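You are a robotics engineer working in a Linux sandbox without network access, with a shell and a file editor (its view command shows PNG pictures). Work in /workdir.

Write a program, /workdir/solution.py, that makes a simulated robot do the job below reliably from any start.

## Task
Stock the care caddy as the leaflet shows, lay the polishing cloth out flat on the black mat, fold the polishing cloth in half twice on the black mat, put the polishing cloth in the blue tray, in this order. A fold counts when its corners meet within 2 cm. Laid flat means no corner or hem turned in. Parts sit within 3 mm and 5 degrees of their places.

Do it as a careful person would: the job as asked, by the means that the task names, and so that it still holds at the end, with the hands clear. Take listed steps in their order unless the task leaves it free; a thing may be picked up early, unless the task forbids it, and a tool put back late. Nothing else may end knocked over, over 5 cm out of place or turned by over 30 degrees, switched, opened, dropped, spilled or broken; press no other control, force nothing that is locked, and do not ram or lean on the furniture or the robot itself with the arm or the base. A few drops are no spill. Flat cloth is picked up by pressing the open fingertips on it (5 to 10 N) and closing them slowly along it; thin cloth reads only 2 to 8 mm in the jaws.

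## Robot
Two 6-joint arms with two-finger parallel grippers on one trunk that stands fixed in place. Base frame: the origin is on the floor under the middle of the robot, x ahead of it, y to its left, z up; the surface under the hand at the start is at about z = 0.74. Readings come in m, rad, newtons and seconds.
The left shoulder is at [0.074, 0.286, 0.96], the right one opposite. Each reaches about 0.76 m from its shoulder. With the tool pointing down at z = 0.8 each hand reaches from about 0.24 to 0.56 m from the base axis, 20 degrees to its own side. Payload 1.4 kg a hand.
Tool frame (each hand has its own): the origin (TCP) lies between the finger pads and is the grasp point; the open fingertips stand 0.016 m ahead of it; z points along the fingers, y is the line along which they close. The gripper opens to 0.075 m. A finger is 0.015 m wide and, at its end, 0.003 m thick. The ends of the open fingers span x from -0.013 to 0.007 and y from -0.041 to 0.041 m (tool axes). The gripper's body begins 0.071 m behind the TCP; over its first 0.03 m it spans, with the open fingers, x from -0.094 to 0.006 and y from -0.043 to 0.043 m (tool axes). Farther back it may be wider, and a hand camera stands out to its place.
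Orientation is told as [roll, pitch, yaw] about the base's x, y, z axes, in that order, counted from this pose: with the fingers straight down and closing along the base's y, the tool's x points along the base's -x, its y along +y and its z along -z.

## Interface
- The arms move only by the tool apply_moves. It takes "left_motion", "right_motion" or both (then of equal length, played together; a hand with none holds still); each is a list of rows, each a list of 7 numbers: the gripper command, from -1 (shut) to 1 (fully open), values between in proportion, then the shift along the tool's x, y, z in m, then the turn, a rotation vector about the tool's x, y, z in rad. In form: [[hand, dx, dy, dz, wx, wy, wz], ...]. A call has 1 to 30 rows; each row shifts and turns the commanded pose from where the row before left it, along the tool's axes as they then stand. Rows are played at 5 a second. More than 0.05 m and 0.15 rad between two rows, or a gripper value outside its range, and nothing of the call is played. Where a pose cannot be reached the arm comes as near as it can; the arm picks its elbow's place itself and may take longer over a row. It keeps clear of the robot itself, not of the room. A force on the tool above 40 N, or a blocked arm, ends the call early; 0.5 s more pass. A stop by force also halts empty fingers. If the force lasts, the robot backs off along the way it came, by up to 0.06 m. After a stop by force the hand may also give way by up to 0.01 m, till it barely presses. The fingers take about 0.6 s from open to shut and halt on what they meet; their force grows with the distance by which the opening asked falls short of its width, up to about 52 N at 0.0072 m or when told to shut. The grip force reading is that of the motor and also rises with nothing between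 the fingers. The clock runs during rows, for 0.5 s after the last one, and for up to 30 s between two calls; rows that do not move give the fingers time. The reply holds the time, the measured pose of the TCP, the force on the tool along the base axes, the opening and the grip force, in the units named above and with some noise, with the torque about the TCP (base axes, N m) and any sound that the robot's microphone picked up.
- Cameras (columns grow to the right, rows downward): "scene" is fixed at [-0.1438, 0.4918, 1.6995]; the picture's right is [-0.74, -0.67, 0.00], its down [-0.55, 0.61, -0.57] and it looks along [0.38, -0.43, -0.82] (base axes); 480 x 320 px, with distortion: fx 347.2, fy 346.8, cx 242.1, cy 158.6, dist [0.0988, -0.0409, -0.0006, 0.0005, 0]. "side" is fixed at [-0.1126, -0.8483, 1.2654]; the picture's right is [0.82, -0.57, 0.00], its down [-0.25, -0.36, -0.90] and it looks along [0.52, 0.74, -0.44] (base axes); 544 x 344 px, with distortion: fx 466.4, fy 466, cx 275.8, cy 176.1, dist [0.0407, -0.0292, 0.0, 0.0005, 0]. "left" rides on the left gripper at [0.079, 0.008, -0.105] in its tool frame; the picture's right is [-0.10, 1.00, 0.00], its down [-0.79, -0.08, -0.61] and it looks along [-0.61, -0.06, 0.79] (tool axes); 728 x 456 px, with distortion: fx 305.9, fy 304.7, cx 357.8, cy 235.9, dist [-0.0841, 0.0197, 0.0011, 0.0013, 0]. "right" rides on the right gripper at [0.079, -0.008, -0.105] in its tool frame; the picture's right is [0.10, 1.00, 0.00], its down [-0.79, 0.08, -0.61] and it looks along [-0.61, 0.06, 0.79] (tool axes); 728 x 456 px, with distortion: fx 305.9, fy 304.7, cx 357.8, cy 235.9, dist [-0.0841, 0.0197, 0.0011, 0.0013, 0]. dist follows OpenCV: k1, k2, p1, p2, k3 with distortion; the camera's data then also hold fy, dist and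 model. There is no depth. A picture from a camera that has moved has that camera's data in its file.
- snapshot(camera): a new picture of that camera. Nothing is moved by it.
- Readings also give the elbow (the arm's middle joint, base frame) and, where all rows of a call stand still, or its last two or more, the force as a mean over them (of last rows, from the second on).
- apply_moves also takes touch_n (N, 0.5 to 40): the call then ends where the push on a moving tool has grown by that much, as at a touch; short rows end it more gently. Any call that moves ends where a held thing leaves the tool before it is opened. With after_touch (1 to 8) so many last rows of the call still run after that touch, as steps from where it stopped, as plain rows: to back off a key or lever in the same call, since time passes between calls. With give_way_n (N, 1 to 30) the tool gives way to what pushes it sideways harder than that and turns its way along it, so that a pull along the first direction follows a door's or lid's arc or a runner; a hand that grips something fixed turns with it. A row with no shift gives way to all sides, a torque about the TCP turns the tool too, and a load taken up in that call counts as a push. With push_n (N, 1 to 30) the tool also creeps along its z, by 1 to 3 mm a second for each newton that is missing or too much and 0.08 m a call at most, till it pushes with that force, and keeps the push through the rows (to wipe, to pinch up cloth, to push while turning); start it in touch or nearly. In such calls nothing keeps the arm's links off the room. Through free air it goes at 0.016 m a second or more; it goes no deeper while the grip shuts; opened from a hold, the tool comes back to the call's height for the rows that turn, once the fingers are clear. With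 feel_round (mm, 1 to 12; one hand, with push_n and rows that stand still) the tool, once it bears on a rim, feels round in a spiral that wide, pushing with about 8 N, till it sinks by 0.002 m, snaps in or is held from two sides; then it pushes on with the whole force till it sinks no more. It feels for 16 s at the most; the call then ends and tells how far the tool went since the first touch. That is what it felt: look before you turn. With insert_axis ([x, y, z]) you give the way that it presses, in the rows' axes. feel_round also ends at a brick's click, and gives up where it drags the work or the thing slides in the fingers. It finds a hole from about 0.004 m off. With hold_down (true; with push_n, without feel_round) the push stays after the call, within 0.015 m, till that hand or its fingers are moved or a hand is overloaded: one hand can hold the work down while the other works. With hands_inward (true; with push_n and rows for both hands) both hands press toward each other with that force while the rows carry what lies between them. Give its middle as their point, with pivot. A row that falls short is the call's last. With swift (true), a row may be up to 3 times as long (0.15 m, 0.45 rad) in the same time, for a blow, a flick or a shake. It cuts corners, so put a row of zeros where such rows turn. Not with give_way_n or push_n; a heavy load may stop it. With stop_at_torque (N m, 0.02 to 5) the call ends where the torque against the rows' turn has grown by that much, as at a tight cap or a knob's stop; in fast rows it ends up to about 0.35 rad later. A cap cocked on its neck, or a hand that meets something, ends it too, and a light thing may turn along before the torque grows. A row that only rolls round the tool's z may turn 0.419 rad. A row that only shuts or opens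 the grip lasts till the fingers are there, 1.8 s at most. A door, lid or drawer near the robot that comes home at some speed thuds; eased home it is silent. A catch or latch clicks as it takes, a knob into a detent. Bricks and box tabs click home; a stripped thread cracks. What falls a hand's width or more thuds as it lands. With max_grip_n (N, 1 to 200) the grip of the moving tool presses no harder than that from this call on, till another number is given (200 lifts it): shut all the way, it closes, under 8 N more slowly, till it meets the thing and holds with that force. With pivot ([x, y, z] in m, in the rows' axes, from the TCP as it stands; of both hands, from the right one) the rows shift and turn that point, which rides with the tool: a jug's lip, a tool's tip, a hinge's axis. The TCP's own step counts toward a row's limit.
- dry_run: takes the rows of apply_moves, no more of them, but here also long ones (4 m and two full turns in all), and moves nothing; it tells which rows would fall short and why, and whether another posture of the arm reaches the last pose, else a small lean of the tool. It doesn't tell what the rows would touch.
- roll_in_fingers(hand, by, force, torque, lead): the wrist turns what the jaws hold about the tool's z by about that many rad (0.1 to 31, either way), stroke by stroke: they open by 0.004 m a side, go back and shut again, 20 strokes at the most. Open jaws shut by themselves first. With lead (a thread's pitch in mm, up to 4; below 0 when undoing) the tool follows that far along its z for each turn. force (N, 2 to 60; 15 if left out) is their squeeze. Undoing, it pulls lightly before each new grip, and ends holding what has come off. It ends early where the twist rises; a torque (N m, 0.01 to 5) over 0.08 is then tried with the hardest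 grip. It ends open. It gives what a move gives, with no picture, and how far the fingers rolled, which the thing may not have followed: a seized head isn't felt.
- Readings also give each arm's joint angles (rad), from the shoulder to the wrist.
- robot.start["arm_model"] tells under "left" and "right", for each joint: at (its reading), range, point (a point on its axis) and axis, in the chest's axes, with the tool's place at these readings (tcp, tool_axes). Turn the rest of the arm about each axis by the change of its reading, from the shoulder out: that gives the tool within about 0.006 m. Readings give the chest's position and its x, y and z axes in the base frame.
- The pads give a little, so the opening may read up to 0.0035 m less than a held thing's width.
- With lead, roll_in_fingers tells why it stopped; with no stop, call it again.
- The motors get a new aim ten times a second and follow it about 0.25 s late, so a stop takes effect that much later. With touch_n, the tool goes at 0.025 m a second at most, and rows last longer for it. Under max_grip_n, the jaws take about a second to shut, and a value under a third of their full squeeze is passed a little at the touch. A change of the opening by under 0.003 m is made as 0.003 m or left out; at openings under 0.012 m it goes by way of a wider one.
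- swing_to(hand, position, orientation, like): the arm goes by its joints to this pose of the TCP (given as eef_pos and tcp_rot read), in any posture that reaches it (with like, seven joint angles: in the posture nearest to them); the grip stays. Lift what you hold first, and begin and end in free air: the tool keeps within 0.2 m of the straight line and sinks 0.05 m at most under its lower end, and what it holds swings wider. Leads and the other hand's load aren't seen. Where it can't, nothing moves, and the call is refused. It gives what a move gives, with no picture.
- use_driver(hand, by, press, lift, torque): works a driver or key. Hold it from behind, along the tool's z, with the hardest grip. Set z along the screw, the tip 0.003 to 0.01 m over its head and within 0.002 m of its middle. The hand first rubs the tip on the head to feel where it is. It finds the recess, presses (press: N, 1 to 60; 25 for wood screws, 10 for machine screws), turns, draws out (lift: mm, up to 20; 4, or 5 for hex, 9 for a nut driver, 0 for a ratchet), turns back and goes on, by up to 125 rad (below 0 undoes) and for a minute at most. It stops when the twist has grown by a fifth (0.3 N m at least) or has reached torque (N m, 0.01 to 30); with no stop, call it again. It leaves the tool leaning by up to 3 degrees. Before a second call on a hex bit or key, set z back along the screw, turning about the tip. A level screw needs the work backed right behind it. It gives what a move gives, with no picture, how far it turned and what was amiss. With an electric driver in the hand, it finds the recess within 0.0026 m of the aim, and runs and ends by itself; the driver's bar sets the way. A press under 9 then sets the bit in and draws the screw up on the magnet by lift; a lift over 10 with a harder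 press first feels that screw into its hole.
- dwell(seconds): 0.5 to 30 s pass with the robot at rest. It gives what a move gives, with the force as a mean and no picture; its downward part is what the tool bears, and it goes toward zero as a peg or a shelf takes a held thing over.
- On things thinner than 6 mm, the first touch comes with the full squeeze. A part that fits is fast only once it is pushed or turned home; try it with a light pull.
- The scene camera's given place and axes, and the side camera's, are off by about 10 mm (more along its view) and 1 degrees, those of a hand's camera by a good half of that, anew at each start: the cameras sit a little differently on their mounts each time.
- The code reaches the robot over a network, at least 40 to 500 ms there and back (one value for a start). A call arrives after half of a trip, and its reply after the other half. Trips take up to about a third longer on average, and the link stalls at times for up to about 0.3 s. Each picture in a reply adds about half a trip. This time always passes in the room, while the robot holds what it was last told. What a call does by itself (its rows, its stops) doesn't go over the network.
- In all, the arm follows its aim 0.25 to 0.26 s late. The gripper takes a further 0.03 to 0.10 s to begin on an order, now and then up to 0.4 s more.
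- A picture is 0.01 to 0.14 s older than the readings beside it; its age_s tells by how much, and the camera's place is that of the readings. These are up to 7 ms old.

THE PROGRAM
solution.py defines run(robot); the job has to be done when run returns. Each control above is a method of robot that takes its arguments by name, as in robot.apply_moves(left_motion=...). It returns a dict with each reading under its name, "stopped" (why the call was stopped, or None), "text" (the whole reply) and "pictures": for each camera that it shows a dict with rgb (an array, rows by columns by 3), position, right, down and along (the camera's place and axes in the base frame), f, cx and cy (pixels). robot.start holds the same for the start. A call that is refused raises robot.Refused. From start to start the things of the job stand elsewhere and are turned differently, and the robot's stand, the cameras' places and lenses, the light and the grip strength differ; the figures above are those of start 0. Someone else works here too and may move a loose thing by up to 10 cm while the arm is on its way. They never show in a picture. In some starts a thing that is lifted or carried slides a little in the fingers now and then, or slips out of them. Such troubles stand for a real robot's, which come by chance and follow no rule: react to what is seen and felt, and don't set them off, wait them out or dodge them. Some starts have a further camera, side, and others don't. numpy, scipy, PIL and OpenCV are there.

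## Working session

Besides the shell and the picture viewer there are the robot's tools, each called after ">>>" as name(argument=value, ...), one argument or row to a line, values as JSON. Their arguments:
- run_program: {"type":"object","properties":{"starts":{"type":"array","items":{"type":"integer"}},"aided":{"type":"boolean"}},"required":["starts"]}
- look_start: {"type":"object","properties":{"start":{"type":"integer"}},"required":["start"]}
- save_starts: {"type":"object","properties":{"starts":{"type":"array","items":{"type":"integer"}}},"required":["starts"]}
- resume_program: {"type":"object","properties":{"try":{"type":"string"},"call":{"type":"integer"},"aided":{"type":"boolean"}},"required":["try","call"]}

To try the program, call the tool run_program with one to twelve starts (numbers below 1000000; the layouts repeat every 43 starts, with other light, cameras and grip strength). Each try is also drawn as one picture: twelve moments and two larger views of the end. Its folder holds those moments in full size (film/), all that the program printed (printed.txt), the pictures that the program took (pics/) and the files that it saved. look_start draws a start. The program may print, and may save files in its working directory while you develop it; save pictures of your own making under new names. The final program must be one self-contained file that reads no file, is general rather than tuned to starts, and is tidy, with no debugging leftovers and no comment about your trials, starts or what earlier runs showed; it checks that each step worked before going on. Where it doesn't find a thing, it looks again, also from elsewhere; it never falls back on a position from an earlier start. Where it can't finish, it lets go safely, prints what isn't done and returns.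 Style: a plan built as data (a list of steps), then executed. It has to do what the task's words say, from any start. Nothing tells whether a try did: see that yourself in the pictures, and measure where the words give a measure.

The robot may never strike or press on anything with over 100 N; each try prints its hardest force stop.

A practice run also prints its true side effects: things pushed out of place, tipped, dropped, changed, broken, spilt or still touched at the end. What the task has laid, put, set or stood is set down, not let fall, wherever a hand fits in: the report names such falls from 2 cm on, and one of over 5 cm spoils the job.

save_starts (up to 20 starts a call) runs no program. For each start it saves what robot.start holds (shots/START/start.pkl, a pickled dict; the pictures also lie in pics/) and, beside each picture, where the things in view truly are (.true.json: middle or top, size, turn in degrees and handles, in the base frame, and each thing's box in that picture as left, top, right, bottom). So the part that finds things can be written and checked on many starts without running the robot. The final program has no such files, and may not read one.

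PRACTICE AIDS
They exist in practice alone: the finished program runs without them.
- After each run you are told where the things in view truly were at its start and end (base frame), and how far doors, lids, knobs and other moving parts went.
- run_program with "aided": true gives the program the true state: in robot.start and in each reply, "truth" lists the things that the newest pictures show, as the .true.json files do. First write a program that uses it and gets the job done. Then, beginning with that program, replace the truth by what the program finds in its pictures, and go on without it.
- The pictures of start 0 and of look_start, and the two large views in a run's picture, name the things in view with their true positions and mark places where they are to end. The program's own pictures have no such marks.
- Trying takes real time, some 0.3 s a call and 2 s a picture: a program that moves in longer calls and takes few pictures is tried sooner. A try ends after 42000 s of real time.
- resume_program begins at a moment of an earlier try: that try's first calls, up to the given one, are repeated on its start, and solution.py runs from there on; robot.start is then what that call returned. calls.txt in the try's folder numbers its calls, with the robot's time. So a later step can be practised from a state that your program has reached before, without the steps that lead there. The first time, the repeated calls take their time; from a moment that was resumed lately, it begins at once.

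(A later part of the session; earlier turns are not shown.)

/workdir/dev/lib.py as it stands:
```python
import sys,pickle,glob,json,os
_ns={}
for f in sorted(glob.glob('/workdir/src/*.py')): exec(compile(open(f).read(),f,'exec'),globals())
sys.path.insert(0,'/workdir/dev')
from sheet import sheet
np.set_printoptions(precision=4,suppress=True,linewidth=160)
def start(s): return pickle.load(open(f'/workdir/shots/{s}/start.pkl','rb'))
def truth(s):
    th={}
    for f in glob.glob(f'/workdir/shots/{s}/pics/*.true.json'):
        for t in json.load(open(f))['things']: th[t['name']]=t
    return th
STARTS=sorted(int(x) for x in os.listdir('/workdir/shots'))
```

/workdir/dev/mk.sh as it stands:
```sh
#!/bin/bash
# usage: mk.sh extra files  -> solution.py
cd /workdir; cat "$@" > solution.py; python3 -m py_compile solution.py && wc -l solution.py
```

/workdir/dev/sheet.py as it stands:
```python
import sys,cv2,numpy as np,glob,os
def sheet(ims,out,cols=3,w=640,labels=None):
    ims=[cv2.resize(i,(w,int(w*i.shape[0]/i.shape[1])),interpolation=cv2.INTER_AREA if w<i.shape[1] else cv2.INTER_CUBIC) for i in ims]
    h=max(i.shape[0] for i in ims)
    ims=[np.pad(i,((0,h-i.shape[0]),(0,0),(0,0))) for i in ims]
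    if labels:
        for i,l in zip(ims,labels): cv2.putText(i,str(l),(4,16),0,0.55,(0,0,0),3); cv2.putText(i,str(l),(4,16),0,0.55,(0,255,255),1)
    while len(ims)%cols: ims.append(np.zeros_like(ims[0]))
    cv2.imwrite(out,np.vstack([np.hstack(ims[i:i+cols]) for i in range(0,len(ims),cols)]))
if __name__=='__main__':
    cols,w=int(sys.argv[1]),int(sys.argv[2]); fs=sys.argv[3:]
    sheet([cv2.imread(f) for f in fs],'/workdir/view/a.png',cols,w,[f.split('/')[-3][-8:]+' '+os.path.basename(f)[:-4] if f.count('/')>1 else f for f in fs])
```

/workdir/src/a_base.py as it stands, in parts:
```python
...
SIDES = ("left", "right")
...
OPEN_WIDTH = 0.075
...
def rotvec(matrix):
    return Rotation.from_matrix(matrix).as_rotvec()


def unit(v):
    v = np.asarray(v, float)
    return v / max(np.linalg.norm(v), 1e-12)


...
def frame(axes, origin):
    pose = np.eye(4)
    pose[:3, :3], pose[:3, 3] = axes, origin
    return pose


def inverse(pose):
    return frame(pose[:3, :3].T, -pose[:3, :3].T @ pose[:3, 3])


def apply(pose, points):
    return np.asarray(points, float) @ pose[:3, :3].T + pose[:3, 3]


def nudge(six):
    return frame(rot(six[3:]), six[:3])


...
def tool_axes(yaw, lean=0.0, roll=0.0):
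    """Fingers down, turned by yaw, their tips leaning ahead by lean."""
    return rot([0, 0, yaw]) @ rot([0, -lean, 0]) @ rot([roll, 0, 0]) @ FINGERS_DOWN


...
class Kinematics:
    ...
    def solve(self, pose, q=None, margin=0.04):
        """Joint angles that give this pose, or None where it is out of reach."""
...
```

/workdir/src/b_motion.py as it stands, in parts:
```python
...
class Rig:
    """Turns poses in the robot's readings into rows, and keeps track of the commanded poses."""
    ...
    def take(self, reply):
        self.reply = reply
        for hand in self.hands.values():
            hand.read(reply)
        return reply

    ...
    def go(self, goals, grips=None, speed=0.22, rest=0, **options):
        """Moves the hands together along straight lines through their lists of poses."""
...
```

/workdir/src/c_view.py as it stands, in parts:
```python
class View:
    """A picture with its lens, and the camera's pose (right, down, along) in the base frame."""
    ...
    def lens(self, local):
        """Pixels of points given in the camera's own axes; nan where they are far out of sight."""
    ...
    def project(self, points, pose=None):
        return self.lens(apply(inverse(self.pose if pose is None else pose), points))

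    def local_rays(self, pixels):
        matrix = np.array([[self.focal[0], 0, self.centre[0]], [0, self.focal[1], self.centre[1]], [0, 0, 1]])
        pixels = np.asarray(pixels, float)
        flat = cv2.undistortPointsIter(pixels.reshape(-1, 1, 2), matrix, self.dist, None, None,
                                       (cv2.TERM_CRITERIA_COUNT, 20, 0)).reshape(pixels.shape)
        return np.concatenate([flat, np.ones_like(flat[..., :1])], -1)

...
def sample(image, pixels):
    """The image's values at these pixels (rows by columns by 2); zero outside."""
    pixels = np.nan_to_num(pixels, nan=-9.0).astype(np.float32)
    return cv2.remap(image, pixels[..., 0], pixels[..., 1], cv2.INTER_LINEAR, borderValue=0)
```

View /workdir/view/a.png

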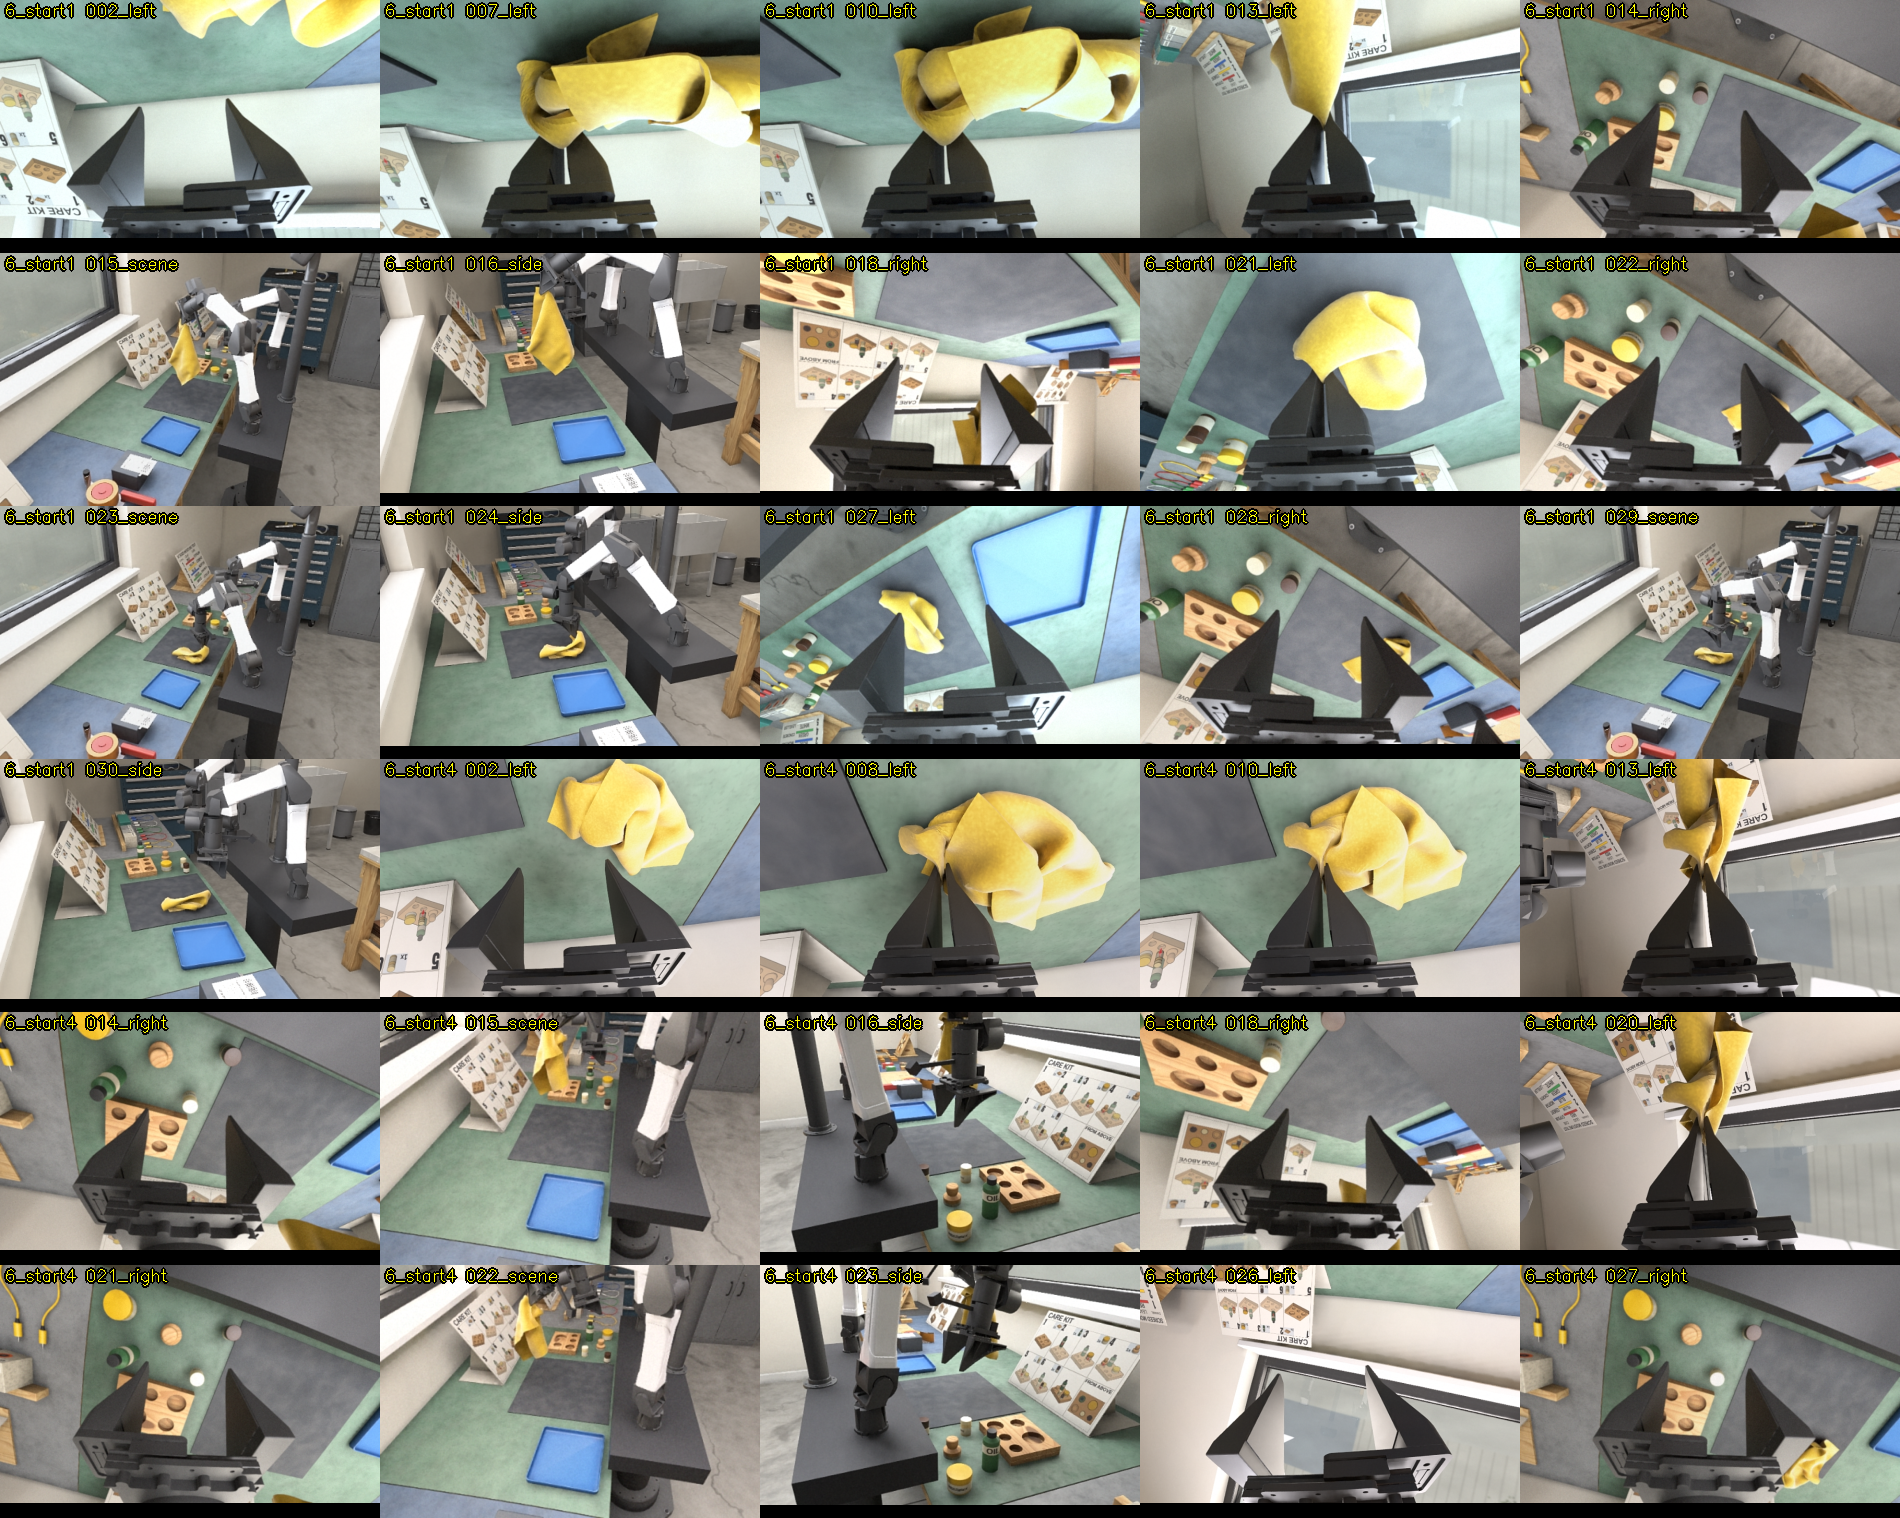

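```bash
cd /workdir; tail -12 runs/006_start4/calls.txt; python3 - <<'E'
import cv2,glob,numpy as np
o=[]
for s in (0,5,8):
  for side in ('left','right'):
    im=cv2.imread(f'/workdir/shots/{s}/pics/000_{side}.png')
    o.append(im)
r=[]
for s,side in ((0,'left'),(5,'left'),(8,'right')):
    im=cv2.imread(f'/workdir/shots/{s}/pics/000_{side}.png')
    r.append(cv2.resize(im[170:270,240:490],None,fx=5,fy=5,interpolation=cv2.INTER_CUBIC)[:330])
cv2.imwrite('/workdir/view/a.png',np.vstack(r))
a=cv2.imread('runs/006_start1/pics/015_scene.png')[70:190,150:270]; b=cv2.imread('runs/006_start1/pics/016_side.png')[40:190,180:330]; c=cv2.imread('runs/006_start4/pics/015_scene.png')[0:130,120:250]
cv2.imwrite('/workdir/view/b.png',np.hstack([cv2.resize(i,(420,420),interpolation=cv2.INTER_CUBIC) for i in (a,b,c)]))
E
```

```text
15 23.9 s snapshot
16 26.0 s apply_moves
17 26.1 s snapshot
18 26.2 s snapshot
19 26.4 s snapshot
20 26.6 s snapshot
21 28.6 s apply_moves
22 30.2 s apply_moves
23 30.4 s snapshot
24 30.5 s snapshot
25 30.7 s snapshot
26 30.9 s snapshot
```

View /workdir/view/a.png

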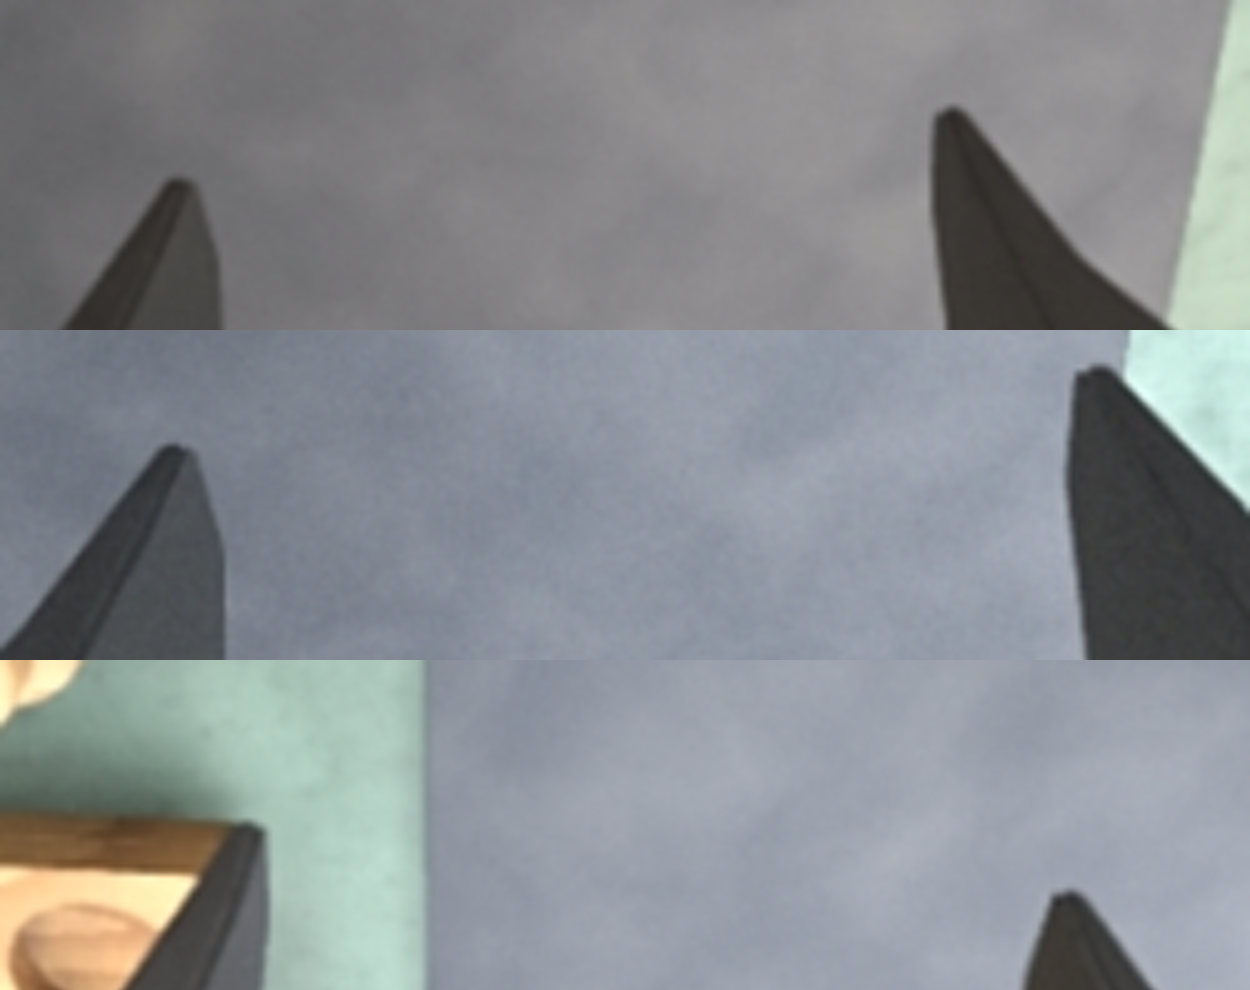

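View /workdir/view/b.png

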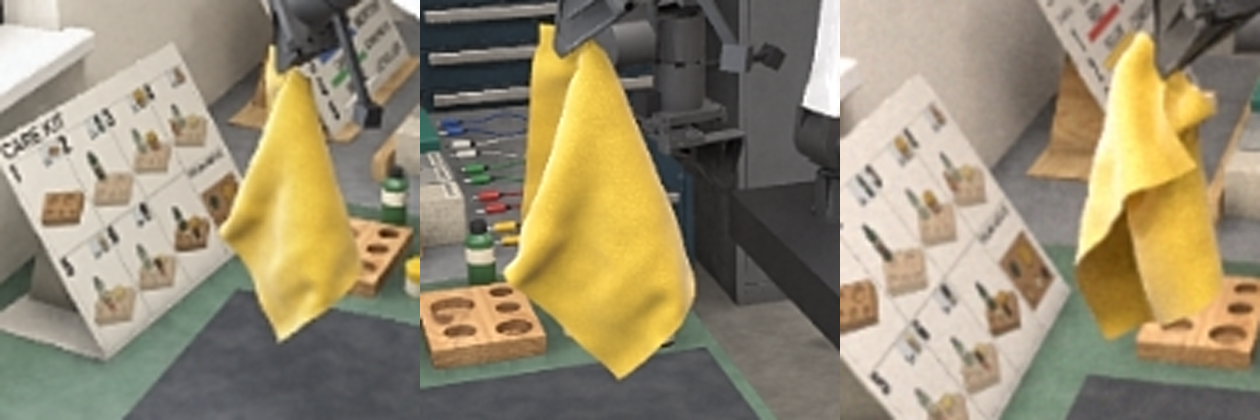

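```bash
cd /workdir; cat > dev/x_t.py <<'E'

import pickle, time, os, sys
def run(robot):
    print(list(robot.start.keys())[-6:])
    st = pickle.load(open('/workdir/shots/4/start.pkl','rb'))
    now = dict(robot.start)
    robot.start = st
    rig = Rig(robot)
    rig.take(robot.dwell(seconds=0.5))
    L, R = rig.hands['left'], rig.hands['right']
    L.aim = L.pose.copy(); R.aim = R.pose.copy(); L.grip=-1
    def P(h, p, dyaw=0, lean=0):
        d = np.array(p[:2])-h.arm.base; az = math.atan2(d[1], d[0])
        for extra in range(0, 90, 5):
            X = frame(tool_axes(az+dyaw, np.radians(lean+extra)), p)
            if h.arm.solve(X) is not None: return X
    mat=[0.353,0.03]
    print(P(L,[mat[0]-0.1,mat[1]+0.06,0.8],0,0))
    rig.go({'left': [P(L,[mat[0]+0.10,mat[1]+0.06,1.1],0,50), P(L,[mat[0]-0.1,mat[1]+0.06,0.8],0,0)], 'right': P(R,[0.25,-0.2,0.95])}, speed=0.1, rest=3)
    print({k:v for k,v in rig.reply.items() if k not in ('text','truth') and not k.startswith(('left_','right_','chest'))}); print(rig.reply['text'][-400:], L.pose[:3,3])
E
dev/mk.sh src/a_base.py src/b_motion.py dev/x_t.py
```

```text
233 solution.py
```

>>> resume_program(
  try="runs/006_start4",
  call=14,
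)

```text
start 4: the program ran to its end; ended at 31 s after 2 calls; force stops 0; side effects: ck cloth is still touched; picture: runs/007_start4/film.png
truly, at the start (base frame, m): floor oil bottle middle [0.307, -0.371, 0.79], turned -9.0 degrees; beeswax jar middle [0.217, -0.405, 0.76], turned -30.0 degrees; felt buffer middle [0.242, -0.295, 0.764], turned 134.0 degrees; light stain pot middle [0.311, -0.217, 0.763], turned -86.0 degrees; dark stain pot middle [0.202, -0.18, 0.763], turned -34.0 degrees; polishing cloth middle [0.54, 0.347, 0.757], its own corners [[0.495, 0.348, 0.741], [0.536, 0.25, 0.741], [0.476, 0.334, 0.753], [0.635, 0.452, 0.742]], 24% lying open; black mat top [0.353, 0.03, 0.744], turned -90.0 degrees; tray top [0.282, 0.381, 0.744], turned -91.0 degrees; care caddy middle [0.423, -0.295, 0.753], turned -90.0 degrees; blue tray middle [0.282, 0.381, 0.75], turned -91.0 degrees; leaflet middle [0.706, -0.135, 0.873], turned -89.0 degrees
truly, at the end (base frame, m): floor oil bottle middle [0.307, -0.371, 0.79], turned -9.0 degrees; beeswax jar middle [0.217, -0.405, 0.76], turned -30.0 degrees; felt buffer middle [0.242, -0.295, 0.764], turned 134.0 degrees; light stain pot middle [0.311, -0.217, 0.763], turned -86.0 degrees; dark stain pot middle [0.202, -0.18, 0.763], turned -34.0 degrees; polishing cloth middle [0.302, 0.093, 0.766], its own corners [[0.28, 0.093, 0.745], [0.257, 0.079, 0.769], [0.272, 0.162, 0.791], [0.45, 0.063, 0.761]], 23% lying open; black mat top [0.353, 0.03, 0.744], turned -90.0 degrees; tray top [0.282, 0.381, 0.744], turned -91.0 degrees; care caddy middle [0.423, -0.295, 0.753], turned -90.0 degrees; blue tray middle [0.282, 0.381, 0.75], turned -91.0 degrees
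['right hand out of reach, approached as far as the arm can', "right joints allow a turn about the tool's z of", 'chest position', 'chest axes', 'pictures', 'arm_model']
[[-0.67648653  0.73645501  0.          0.253     ]
 [ 0.73645501  0.67648653  0.          0.09      ]
 [ 0.          0.         -1.          0.8       ]
 [ 0.          0.          0.          1.        ]]
{'stopped': None, 't': 31.1, "left joints allow a turn about the tool's z of": [1.571, -2.094], "right joints allow a turn about the tool's z of": [2.094, -2.094], 'pictures': {}}
, -0.01, 0.03]
right_gripper_width: 0.0749
right_grip_force: 0.1
right_joint angles: [0.492, -0.058, 0.0, 2.0, 1.192, 1.56, -0.005]
right_elbow: [0.0639, -0.2981, 1.224]
left joints allow a turn about the tool's z of: [1.571, -2.094]
right joints allow a turn about the tool's z of: [2.094, -2.094]
chest position: [0.0001, 0.0, 0.9599]
chest axes: [[1.0, 0.0, 0.0], [0.0, 1.0, 0.0], [0.0, 0.0, 1.0]] [0.2592 0.0911 0.8059]
```

```bash
cd /workdir; cat >> dev/lib.py <<'E'
def zoom(im,x0,y0,x1,y1,k=3,step=20,gain=1.0):
    c=cv2.resize(np.clip(im[y0:y1,x0:x1]*gain,0,255).astype(np.uint8),None,fx=k,fy=k,interpolation=cv2.INTER_CUBIC)
    for x in range(-(-x0//step)*step,x1,step):
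        X=int((x-x0+.5)*k); cv2.line(c,(X,0),(X,8),(0,0,255)); cv2.putText(c,str(x),(X-12,20),0,0.38,(0,0,255))
        for y in range(-(-y0//step)*step,y1,step): cv2.circle(c,(X,int((y-y0+.5)*k)),1,(0,0,255),-1)
    for y in range(-(-y0//step)*step,y1,step):
        Y=int((y-y0+.5)*k); cv2.putText(c,str(y),(0,Y+4),0,0.38,(0,0,255))
    return c
E
python3 - <<'E'
import sys; sys.path.insert(0,'/workdir/dev')
from lib import *
d=pickle.load(open('runs/005_start0/log.pkl','rb'))['log']
a=zoom(d[-3]['pic']['rgb'][...,::-1],140,180,600,456,3,20,1.5); b=zoom(d[-2]['pic']['rgb'][...,::-1],140,180,600,400,3,20,1.5)
cv2.imwrite('view/a.png',np.vstack([a,b])); print(d[-3]['width'],d[-2]['width'])
E
```

```text
0.075 0.0
```

View /workdir/view/a.png

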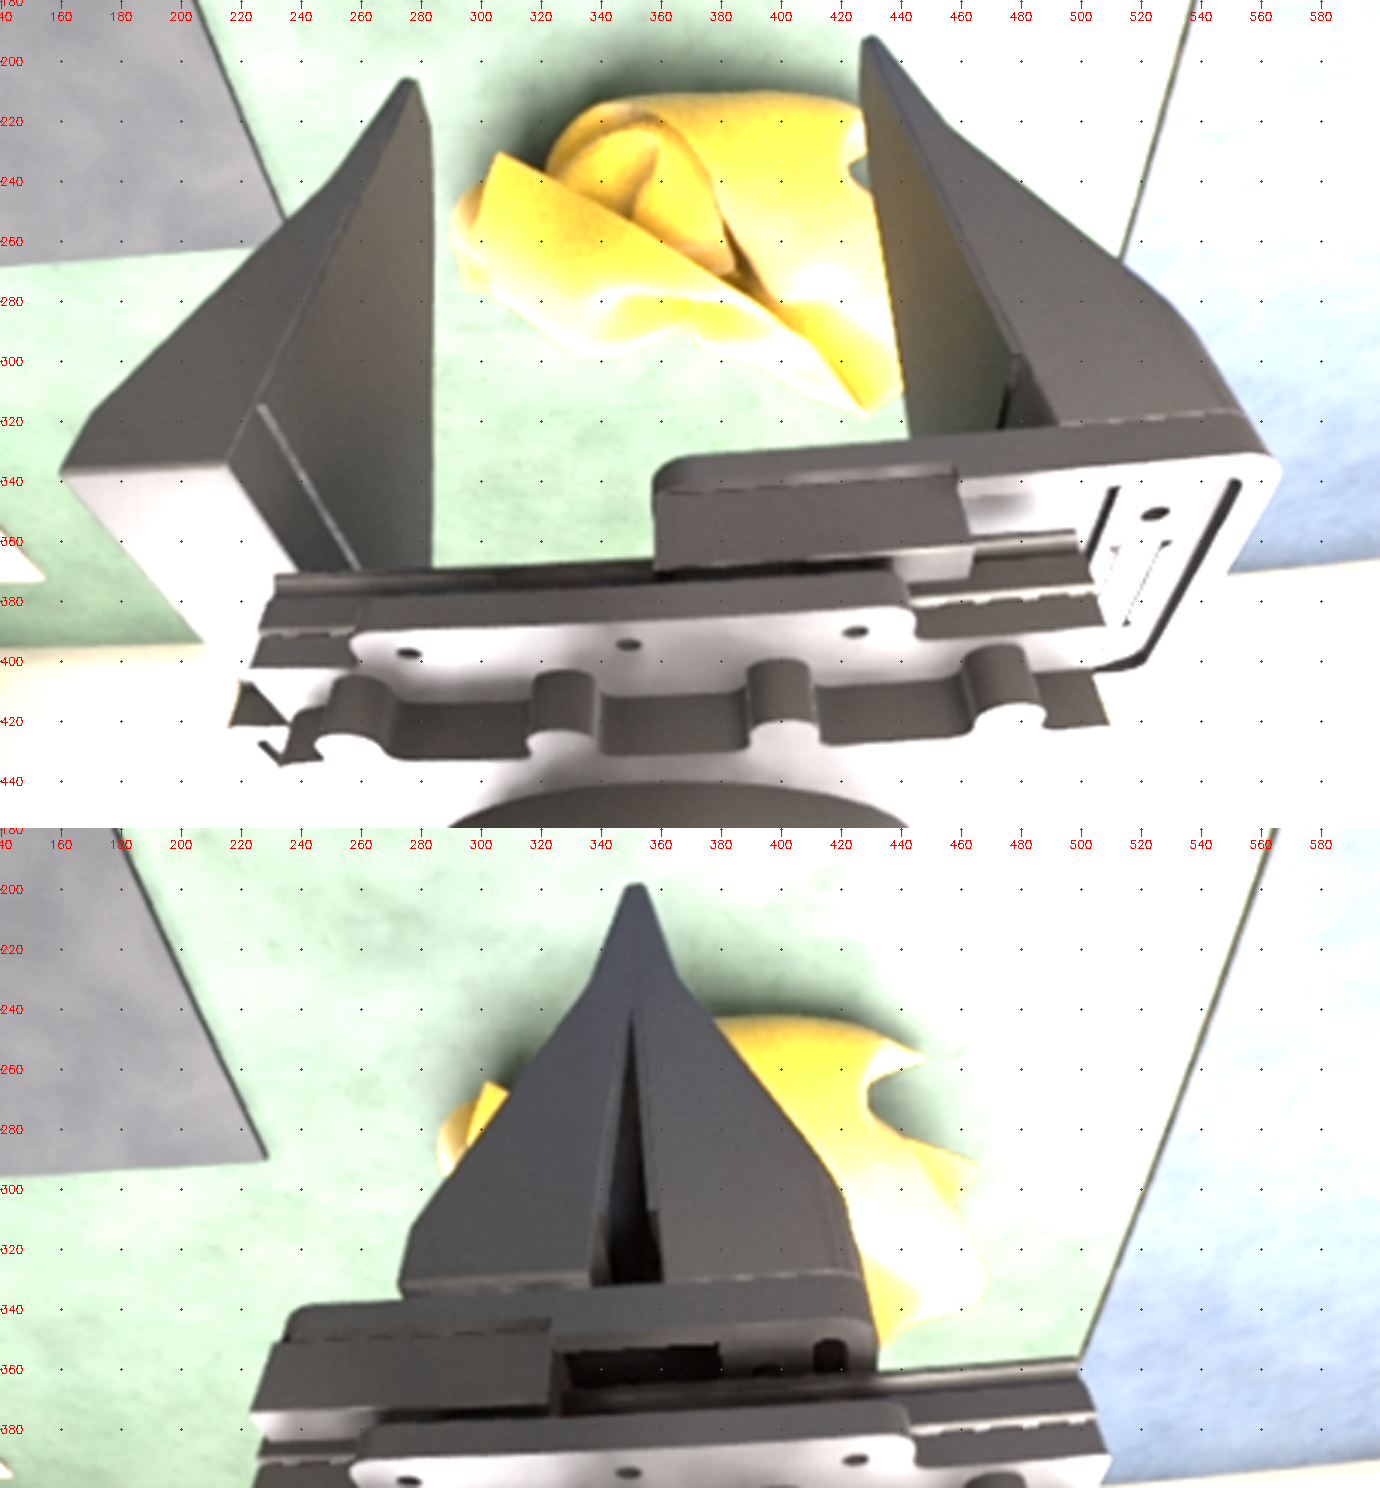

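```bash
cd /workdir; python3 - <<'E'
import sys; sys.path.insert(0,'/workdir/dev')
from lib import *
d=pickle.load(open('runs/005_start0/log.pkl','rb'))['log']
v=View(d[-3]['pic']); M=inverse(d[-3]['pose'])@v.told
def tri(a,b,s):
    ra=M[:3,:3]@v.local_rays(np.array([a],float))[0]; rb=M[:3,:3]@v.local_rays(np.array([b],float))[0]
    t,*_=np.linalg.lstsq(np.c_[ra,-rb],np.array([0,s*.0375,0]),rcond=None)
    return ra*t[0]
L=[((275.5,205.5),(349.5,198.3)),((249,240),(335,234)),((170,317),(277,312)),((160,337),(273,331)),((215,335),(337,329))]
R=[((430,191.3),(353.5,198)),((455,221),(366,229)),((530,280),(418,292)),((552,317),(426,328)),((493,321),(361,331)),((566,335),(431,345))]
pl=np.array([tri(a,b,-1) for a,b in L]); pr=np.array([tri(a,b,1) for a,b in R])
eye=np.array([.007,0,.016])-(pl[0]+pr[0])/2
print(eye); print(pl+eye); print(pr+eye)
def ony(p,y):
    r=M[:3,:3]@v.local_rays(np.array([p],float))[0]; return eye+r*(y-eye[1])/r[1]
def onz(p,z):
    r=M[:3,:3]@v.local_rays(np.array([p],float))[0]; return eye+r*(z-eye[2])/r[2]
print(ony((283,221),-.0375),ony((283.5,368),-.0375),ony((426.5,208),.0375),ony((443,325),.0375))
print([onz(p,-.071).round(3) for p in [(232,371),(498,357),(358,334),(208,394),(522,400)]])
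E
```

```text
[ 0.0837  0.0105 -0.1143]
[[ 0.0068 -0.0385  0.0157]
 [ 0.0075 -0.044  -0.0123]
 [ 0.008  -0.0603 -0.0527]
 [ 0.0078 -0.06   -0.0605]
 [ 0.0091 -0.0403 -0.0613]]
[[ 0.0072  0.0385  0.0163]
 [ 0.0071  0.0441 -0.0098]
 [ 0.0063  0.0605 -0.0449]
 [ 0.006   0.0607 -0.0599]
 [ 0.0094  0.0417 -0.0621]
 [ 0.0071  0.0609 -0.067 ]]
[-0.0038 -0.0375  0.0171] [-0.0482 -0.0375 -0.0408] [-0.0036  0.0375  0.0181] [-0.0342  0.0375 -0.0316]
[array([ 0.005, -0.033, -0.071]), array([ 0.006,  0.041, -0.071]), array([ 0.02 ,  0.004, -0.071]), array([-0.009, -0.047, -0.071]), array([-0.023,  0.055, -0.071])]
```

```bash
cd /workdir; cat >> src/c_view.py <<'E'


def log_colours(rgb, blur=0.8):
    return np.log(cv2.GaussianBlur(rgb.astype(np.float32), (0, 0), blur) + 8.0)


def greenness(rgb, blur=0.8):
    logs = log_colours(rgb, blur)
    return logs[..., 1] - 0.5 * (logs[..., 0] + logs[..., 2])


def along_line(a, b, count):
    return np.asarray(a, float) + np.outer((np.arange(count) + 0.5) / count, np.subtract(b, a))


def picture_normals(project, points, tangents, outward):
    """Pixels of outline points, and unit normals there that point the way of outward."""
    pixels = project(points)
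    ahead = project(points + 1e-4 * tangents) - pixels
    normals = ahead[:, ::-1] * [1, -1] / np.maximum(np.linalg.norm(ahead, axis=1, keepdims=True), 1e-12)
    flip = np.sum(normals * (project(points + 1e-4 * outward) - pixels), axis=1) < 0
    return pixels, np.where(flip[:, None], -normals, normals)


def profiles(image, pixels, normals, reach):
    """Values along each normal, from -reach to reach pixels, smoothed along the outline."""
    line = pixels[:, None] + np.arange(-reach, reach + 1)[None, :, None] * normals[:, None]
    beside = (normals[:, ::-1] * [1, -1])[:, None]
    return sum(sample(image, line + k * beside) for k in (-1.5, 0, 1.5)) / 3


def peaks(score):
    """Offset from the middle column of each row's highest value, to a fraction, and that value."""
    rows = np.arange(len(score))
    best = np.argmax(score[:, 1:-1], axis=1) + 1
    before, top, after = score[rows, best - 1], score[rows, best], score[rows, best + 1]
    fraction = 0.5 * (after - before) / np.maximum(2 * top - before - after, 1e-9)
    real = (top >= before) & (top >= after)
    return best + np.clip(fraction, -0.5, 0.5) - (score.shape[1] - 1) / 2, np.where(real, top, 0.0)


def fit(residuals, guess, spread, scale=1.0, rounds=6):
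    """Least squares that shrugs off outliers; the unknowns are held near zero by their spread."""
    x, spread = np.array(guess, float), np.asarray(spread, float)
    for _ in range(rounds):
        now = np.nan_to_num(residuals(x), nan=99.0)
        columns = [np.nan_to_num(residuals(x + 1e-6 * e), nan=99.0) - now for e in np.eye(len(x))]
        jacobian = np.array(columns).T * 1e6 * spread
        step = np.zeros(len(x))
        for _ in range(5):
            weighted = jacobian.T / (scale ** 2 + (now + jacobian @ step) ** 2)
            step = -np.linalg.solve(weighted @ jacobian + np.eye(len(x)), weighted @ now + x / spread)
        x += step * spread
        if np.abs(step).max() < 1e-3:
            break
    return x


# A finger's corners as (tool x, distance outward from its inner face, tool z).
FINGER_TIP = np.array([[0.007, 0.0, 0.016], [0.007, 0.002, 0.016], [0.007, 0.0065, -0.011],
                       [-0.004, 0.0, 0.017], [-0.004, 0.002, 0.017], [-0.025, 0.0, -0.011], [-0.025, 0.0065, -0.011]])
FINGER_ROOT = np.array([[0.007, 0.0, -0.011], [0.007, 0.0065, -0.011], [-0.025, 0.0, -0.011], [-0.025, 0.0065, -0.011],
                        [0.007, 0.023, -0.047], [0.008, 0.023, -0.07], [0.008, 0.0, -0.07],
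                        [-0.068, 0.0, -0.07], [-0.068, 0.023, -0.07]])
GRIPPER_BODY = np.array([[x, y, z] for x in (0.008, -0.094) for y in (-0.043, 0.043) for z in (-0.06, -0.12)])


def finger_points(shape, width, sign):
    return shape * [1, sign, 1] + [0, sign * width / 2, 0]


def gripper_mask(view, mount, width, grow=4):
    """Pixels in which a hand's camera sees its own gripper."""
    mask = np.zeros((view.height, view.width), np.uint8)
    solids = [finger_points(shape, width, sign) for shape in (FINGER_TIP, FINGER_ROOT) for sign in (-1, 1)]
    for solid in solids + [GRIPPER_BODY]:
        local = apply(inverse(mount), solid)
        pixels = np.nan_to_num(view.lens(local), nan=2000.0)
        cv2.fillConvexPoly(mask, cv2.convexHull(np.round(pixels).astype(np.int32)), 1)
    return cv2.dilate(mask, cv2.getStructuringElement(cv2.MORPH_ELLIPSE, (2 * grow + 1,) * 2)) > 0


def finger_outline():
    """Points on the outline of the open fingers, with tangents and outward directions (tool axes)."""
    lines = [([0.007, 0.002, 0.016], [0.007, 0.0065, -0.011], [0, 1, 0], 12),
             ([0.007, 0.0065, -0.011], [0.007, 0.02, -0.04], [0, 1, 0], 8),
             ([0.007, 0.0, 0.016], [0.007, 0.002, 0.016], [0, 0, 1], 6),
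             ([0.007, 0.0, 0.016], [-0.004, 0.0, 0.017], [0, -1, 0], 6),
             ([-0.004, 0.0, 0.017], [-0.03, 0.0, -0.0205], [0, -1, 0], 12)]
    points, tangents, outward = [], [], []
    for sign in (-1, 1):
        for a, b, out, count in lines:
            a, b = finger_points(np.array([a, b]), OPEN_WIDTH, sign)
            points.append(along_line(a, b, count))
            tangents += [unit(b - a)] * count
            outward += [np.multiply(out, [1, sign, 1])] * count
    return np.vstack(points), np.array(tangents), np.array(outward, float)


def find_mount(views, told):
    """The camera's true pose on its hand, from the dark outline of the open fingers in its pictures."""
    view = views[0]
    light = np.max([log_colours(v.rgb).max(axis=2) for v in views], axis=0)
    points, tangents, outward = finger_outline()
    _, normals = picture_normals(lambda p: view.project(p, told), points, tangents, outward)
    across, deep = np.arange(-0.018, 0.0181, 0.0012), np.arange(-0.036, 0.0361, 0.003)
    shifts = np.stack(np.meshgrid(across, across, deep), -1).reshape(-1, 3)
    pixels = view.lens(apply(inverse(told), points)[None] - shifts[:, None])
    soft = cv2.GaussianBlur(light, (0, 0), 1.2)
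    contrast = np.clip(sample(soft, pixels + 3 * normals) - sample(soft, pixels - 2 * normals), -0.5, 0.5)
    six = np.r_[shifts[np.argmax(contrast.sum(axis=1))], 0, 0, 0]
    for reach in (5, 3):
        pixels, normals = picture_normals(lambda p: view.project(p, told @ nudge(six)), points, tangents, outward)
        offset, strength = peaks(np.gradient(profiles(np.exp(light / 2), pixels, normals, reach), axis=1))
        seen, keep = pixels + offset[:, None] * normals, strength > 0.2
        six = fit(lambda x: np.sum((view.project(points, told @ nudge(x)) - seen) * normals, axis=1)[keep],
                  six, [0.03] * 3 + [0.004] * 3, scale=0.7)
    return told @ nudge(six)
E
cat > dev/t_mount.py <<'E'
from lib import *
import time
out=[]
for s in (0,1,5):
    d=pickle.load(open(f'runs/005_start{s}/log.pkl','rb'))['log']
    for side in SIDES:
        L=[e for e in d[:18] if e['side']==side]
        vs=[View(e['pic']) for e in L]
        Ms=[inverse(e['pose'])@v.told for e,v in zip(L,vs)]
        told=Ms[0]
        print(np.std([m[:3,3] for m in Ms],0))
        for sub in (vs[:1],vs[1:3],vs[3:6],vs):
            t=time.time(); M=find_mount(sub,told); e=inverse(told)@M
            print(s,side,len(sub),e[:3,3],np.degrees(rotvec(e[:3,:3])),round(time.time()-t,2))
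        im=vs[0].rgb[...,::-1].copy(); m=gripper_mask(vs[0],M,0.075)
        im=cv2.resize(im,None,fx=2,fy=2,interpolation=cv2.INTER_CUBIC)
        cv2.drawContours(im,[c*2 for c in cv2.findContours(m.astype(np.uint8),0,1)[0]],-1,(0,255,0))
        for p in vs[0].project(finger_outline()[0],M): cv2.circle(im,tuple(np.round(p*2+.5).astype(int)),1,(0,0,255),-1)
        out.append(im[320:,200:1350])
sheet(out[2:],'view/a.png',2,800)
E
python3 dev/t_mount.py
```

```text
[0.0007 0.0003 0.0001]
0 left 1 [ 0.0002  0.002  -0.0116] [0.024  0.1079 0.299 ] 0.38
0 left 2 [ 0.0002  0.0021 -0.0119] [-0.0104  0.1082  0.2638] 0.19
0 left 3 [ 0.0002  0.002  -0.0116] [-0.0255  0.1383  0.3479] 0.21
0 left 9 [ 0.0002  0.002  -0.0119] [-0.0357  0.1036  0.2632] 0.28
[0.0003 0.0002 0.0001]
0 right 1 [ 0.0025 -0.0021  0.0028] [-0.0701 -0.0629 -0.1962] 0.17
0 right 2 [ 0.0024 -0.0023  0.0027] [-0.1634 -0.0274 -0.1704] 0.19
0 right 3 [ 0.0026 -0.0021  0.0026] [-0.1198 -0.0991 -0.1932] 0.21
0 right 9 [ 0.0025 -0.0022  0.0027] [-0.1176 -0.0539 -0.1916] 0.31
[0.0002 0.0006 0.0002]
1 left 1 [0.0032 0.0002 0.0012] [-0.1538 -0.0109 -0.0159] 0.18
1 left 2 [0.0032 0.0003 0.0011] [-0.154  -0.0165 -0.0221] 0.27
1 left 3 [0.0032 0.0004 0.0007] [-0.1611 -0.025  -0.0293] 0.24
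1 left 9 [0.0031 0.0002 0.0012] [-0.1611 -0.0009 -0.0749] 0.3
[0.0002 0.0002 0.0002]
1 right 1 [ 0.0044 -0.0017  0.0005] [-0.0674  0.0597  0.2701] 0.19
1 right 2 [ 0.0046 -0.0017  0.0006] [-0.094   0.0511  0.3239] 0.2
1 right 3 [ 0.0046 -0.0017  0.0005] [-0.0839  0.0507  0.2693] 0.22
1 right 9 [ 0.0046 -0.0017  0.0005] [-0.0619  0.0643  0.3004] 0.3
[0.0006 0.0005 0.0001]
5 left 1 [-0.0055  0.0053  0.0135] [-0.2093 -0.0333 -0.1002] 0.19
5 left 2 [-0.0054  0.0052  0.0137] [-0.2463 -0.0489 -0.1536] 0.2
5 left 3 [-0.0056  0.0055  0.0133] [-0.1955 -0.0159 -0.1259] 0.38
5 left 9 [-0.0056  0.0054  0.0136] [-0.1785 -0.0179 -0.1411] 0.31
[0.0002 0.0004 0.0001]
5 right 1 [-0.0066 -0.0044 -0.0054] [ 0.0585 -0.103  -0.1939] 0.17
5 right 2 [-0.0066 -0.0045 -0.0051] [ 0.0539 -0.1119 -0.1968] 0.2
5 right 3 [-0.0066 -0.0044 -0.0051] [ 0.0812 -0.1063 -0.1704] 0.23
5 right 9 [-0.0066 -0.0044 -0.0052] [ 0.0667 -0.1147 -0.1519] 0.34
```

View /workdir/view/a.png

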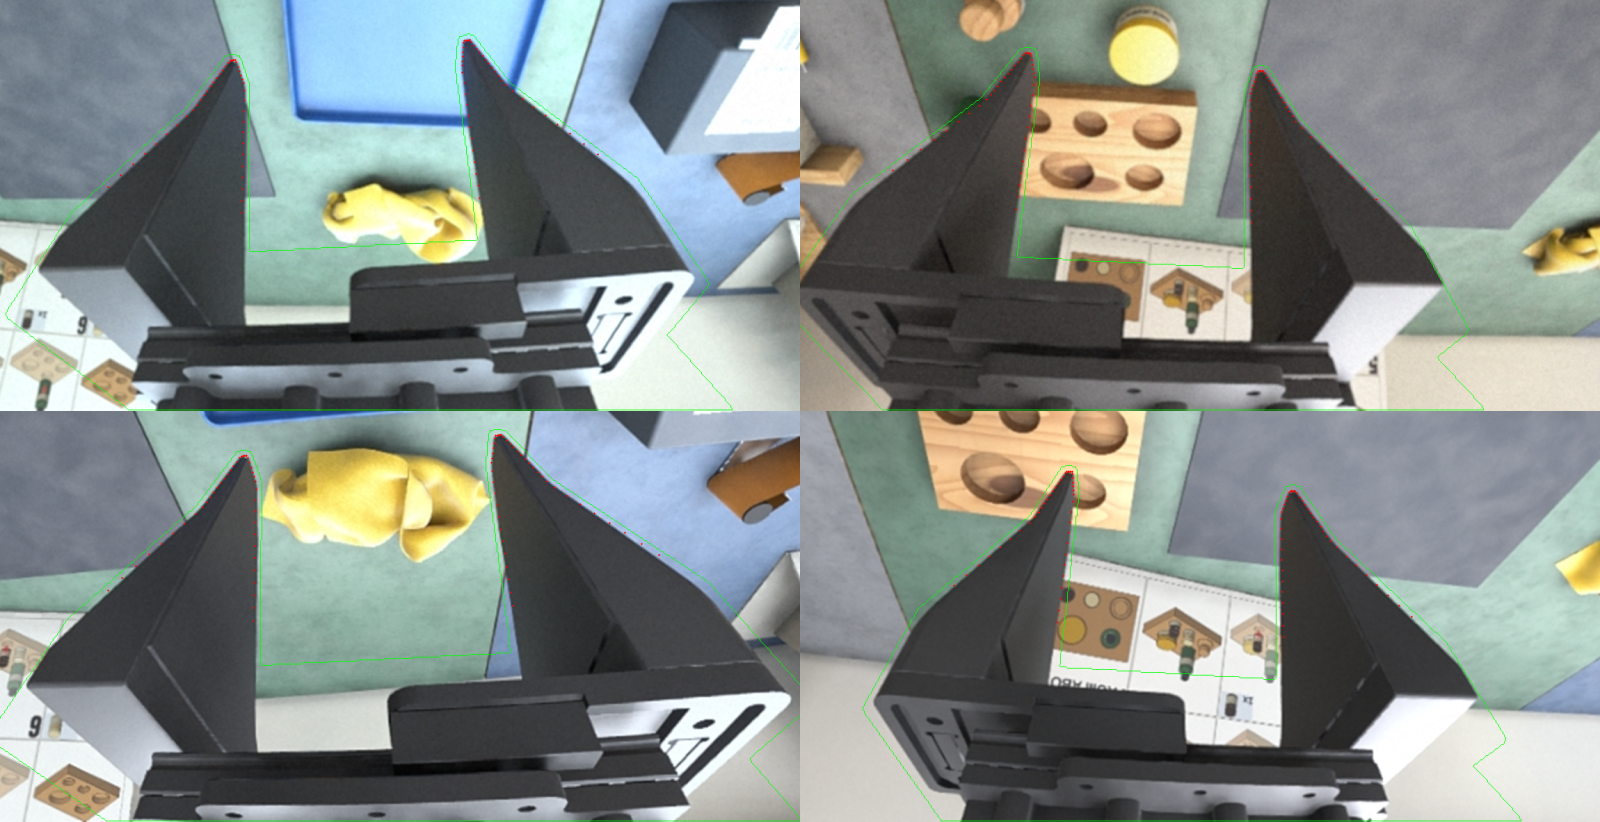

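```bash
cd /workdir; python3 - <<'E'
import sys; sys.path.insert(0,'/workdir/dev')
from lib import *
d=pickle.load(open('runs/005_start0/log.pkl','rb'))['log']
R=[e for e in d if e['side']=='right']
a=zoom(R[4]['pic']['rgb'][...,::-1],180,0,400,180,4,20)
b=zoom(start(7)['pictures']['right']['rgb'][...,::-1],160,100,380,280,4,20)
cv2.imwrite('view/a.png',np.hstack([a,b]))
E
```

```text
(no output)
```

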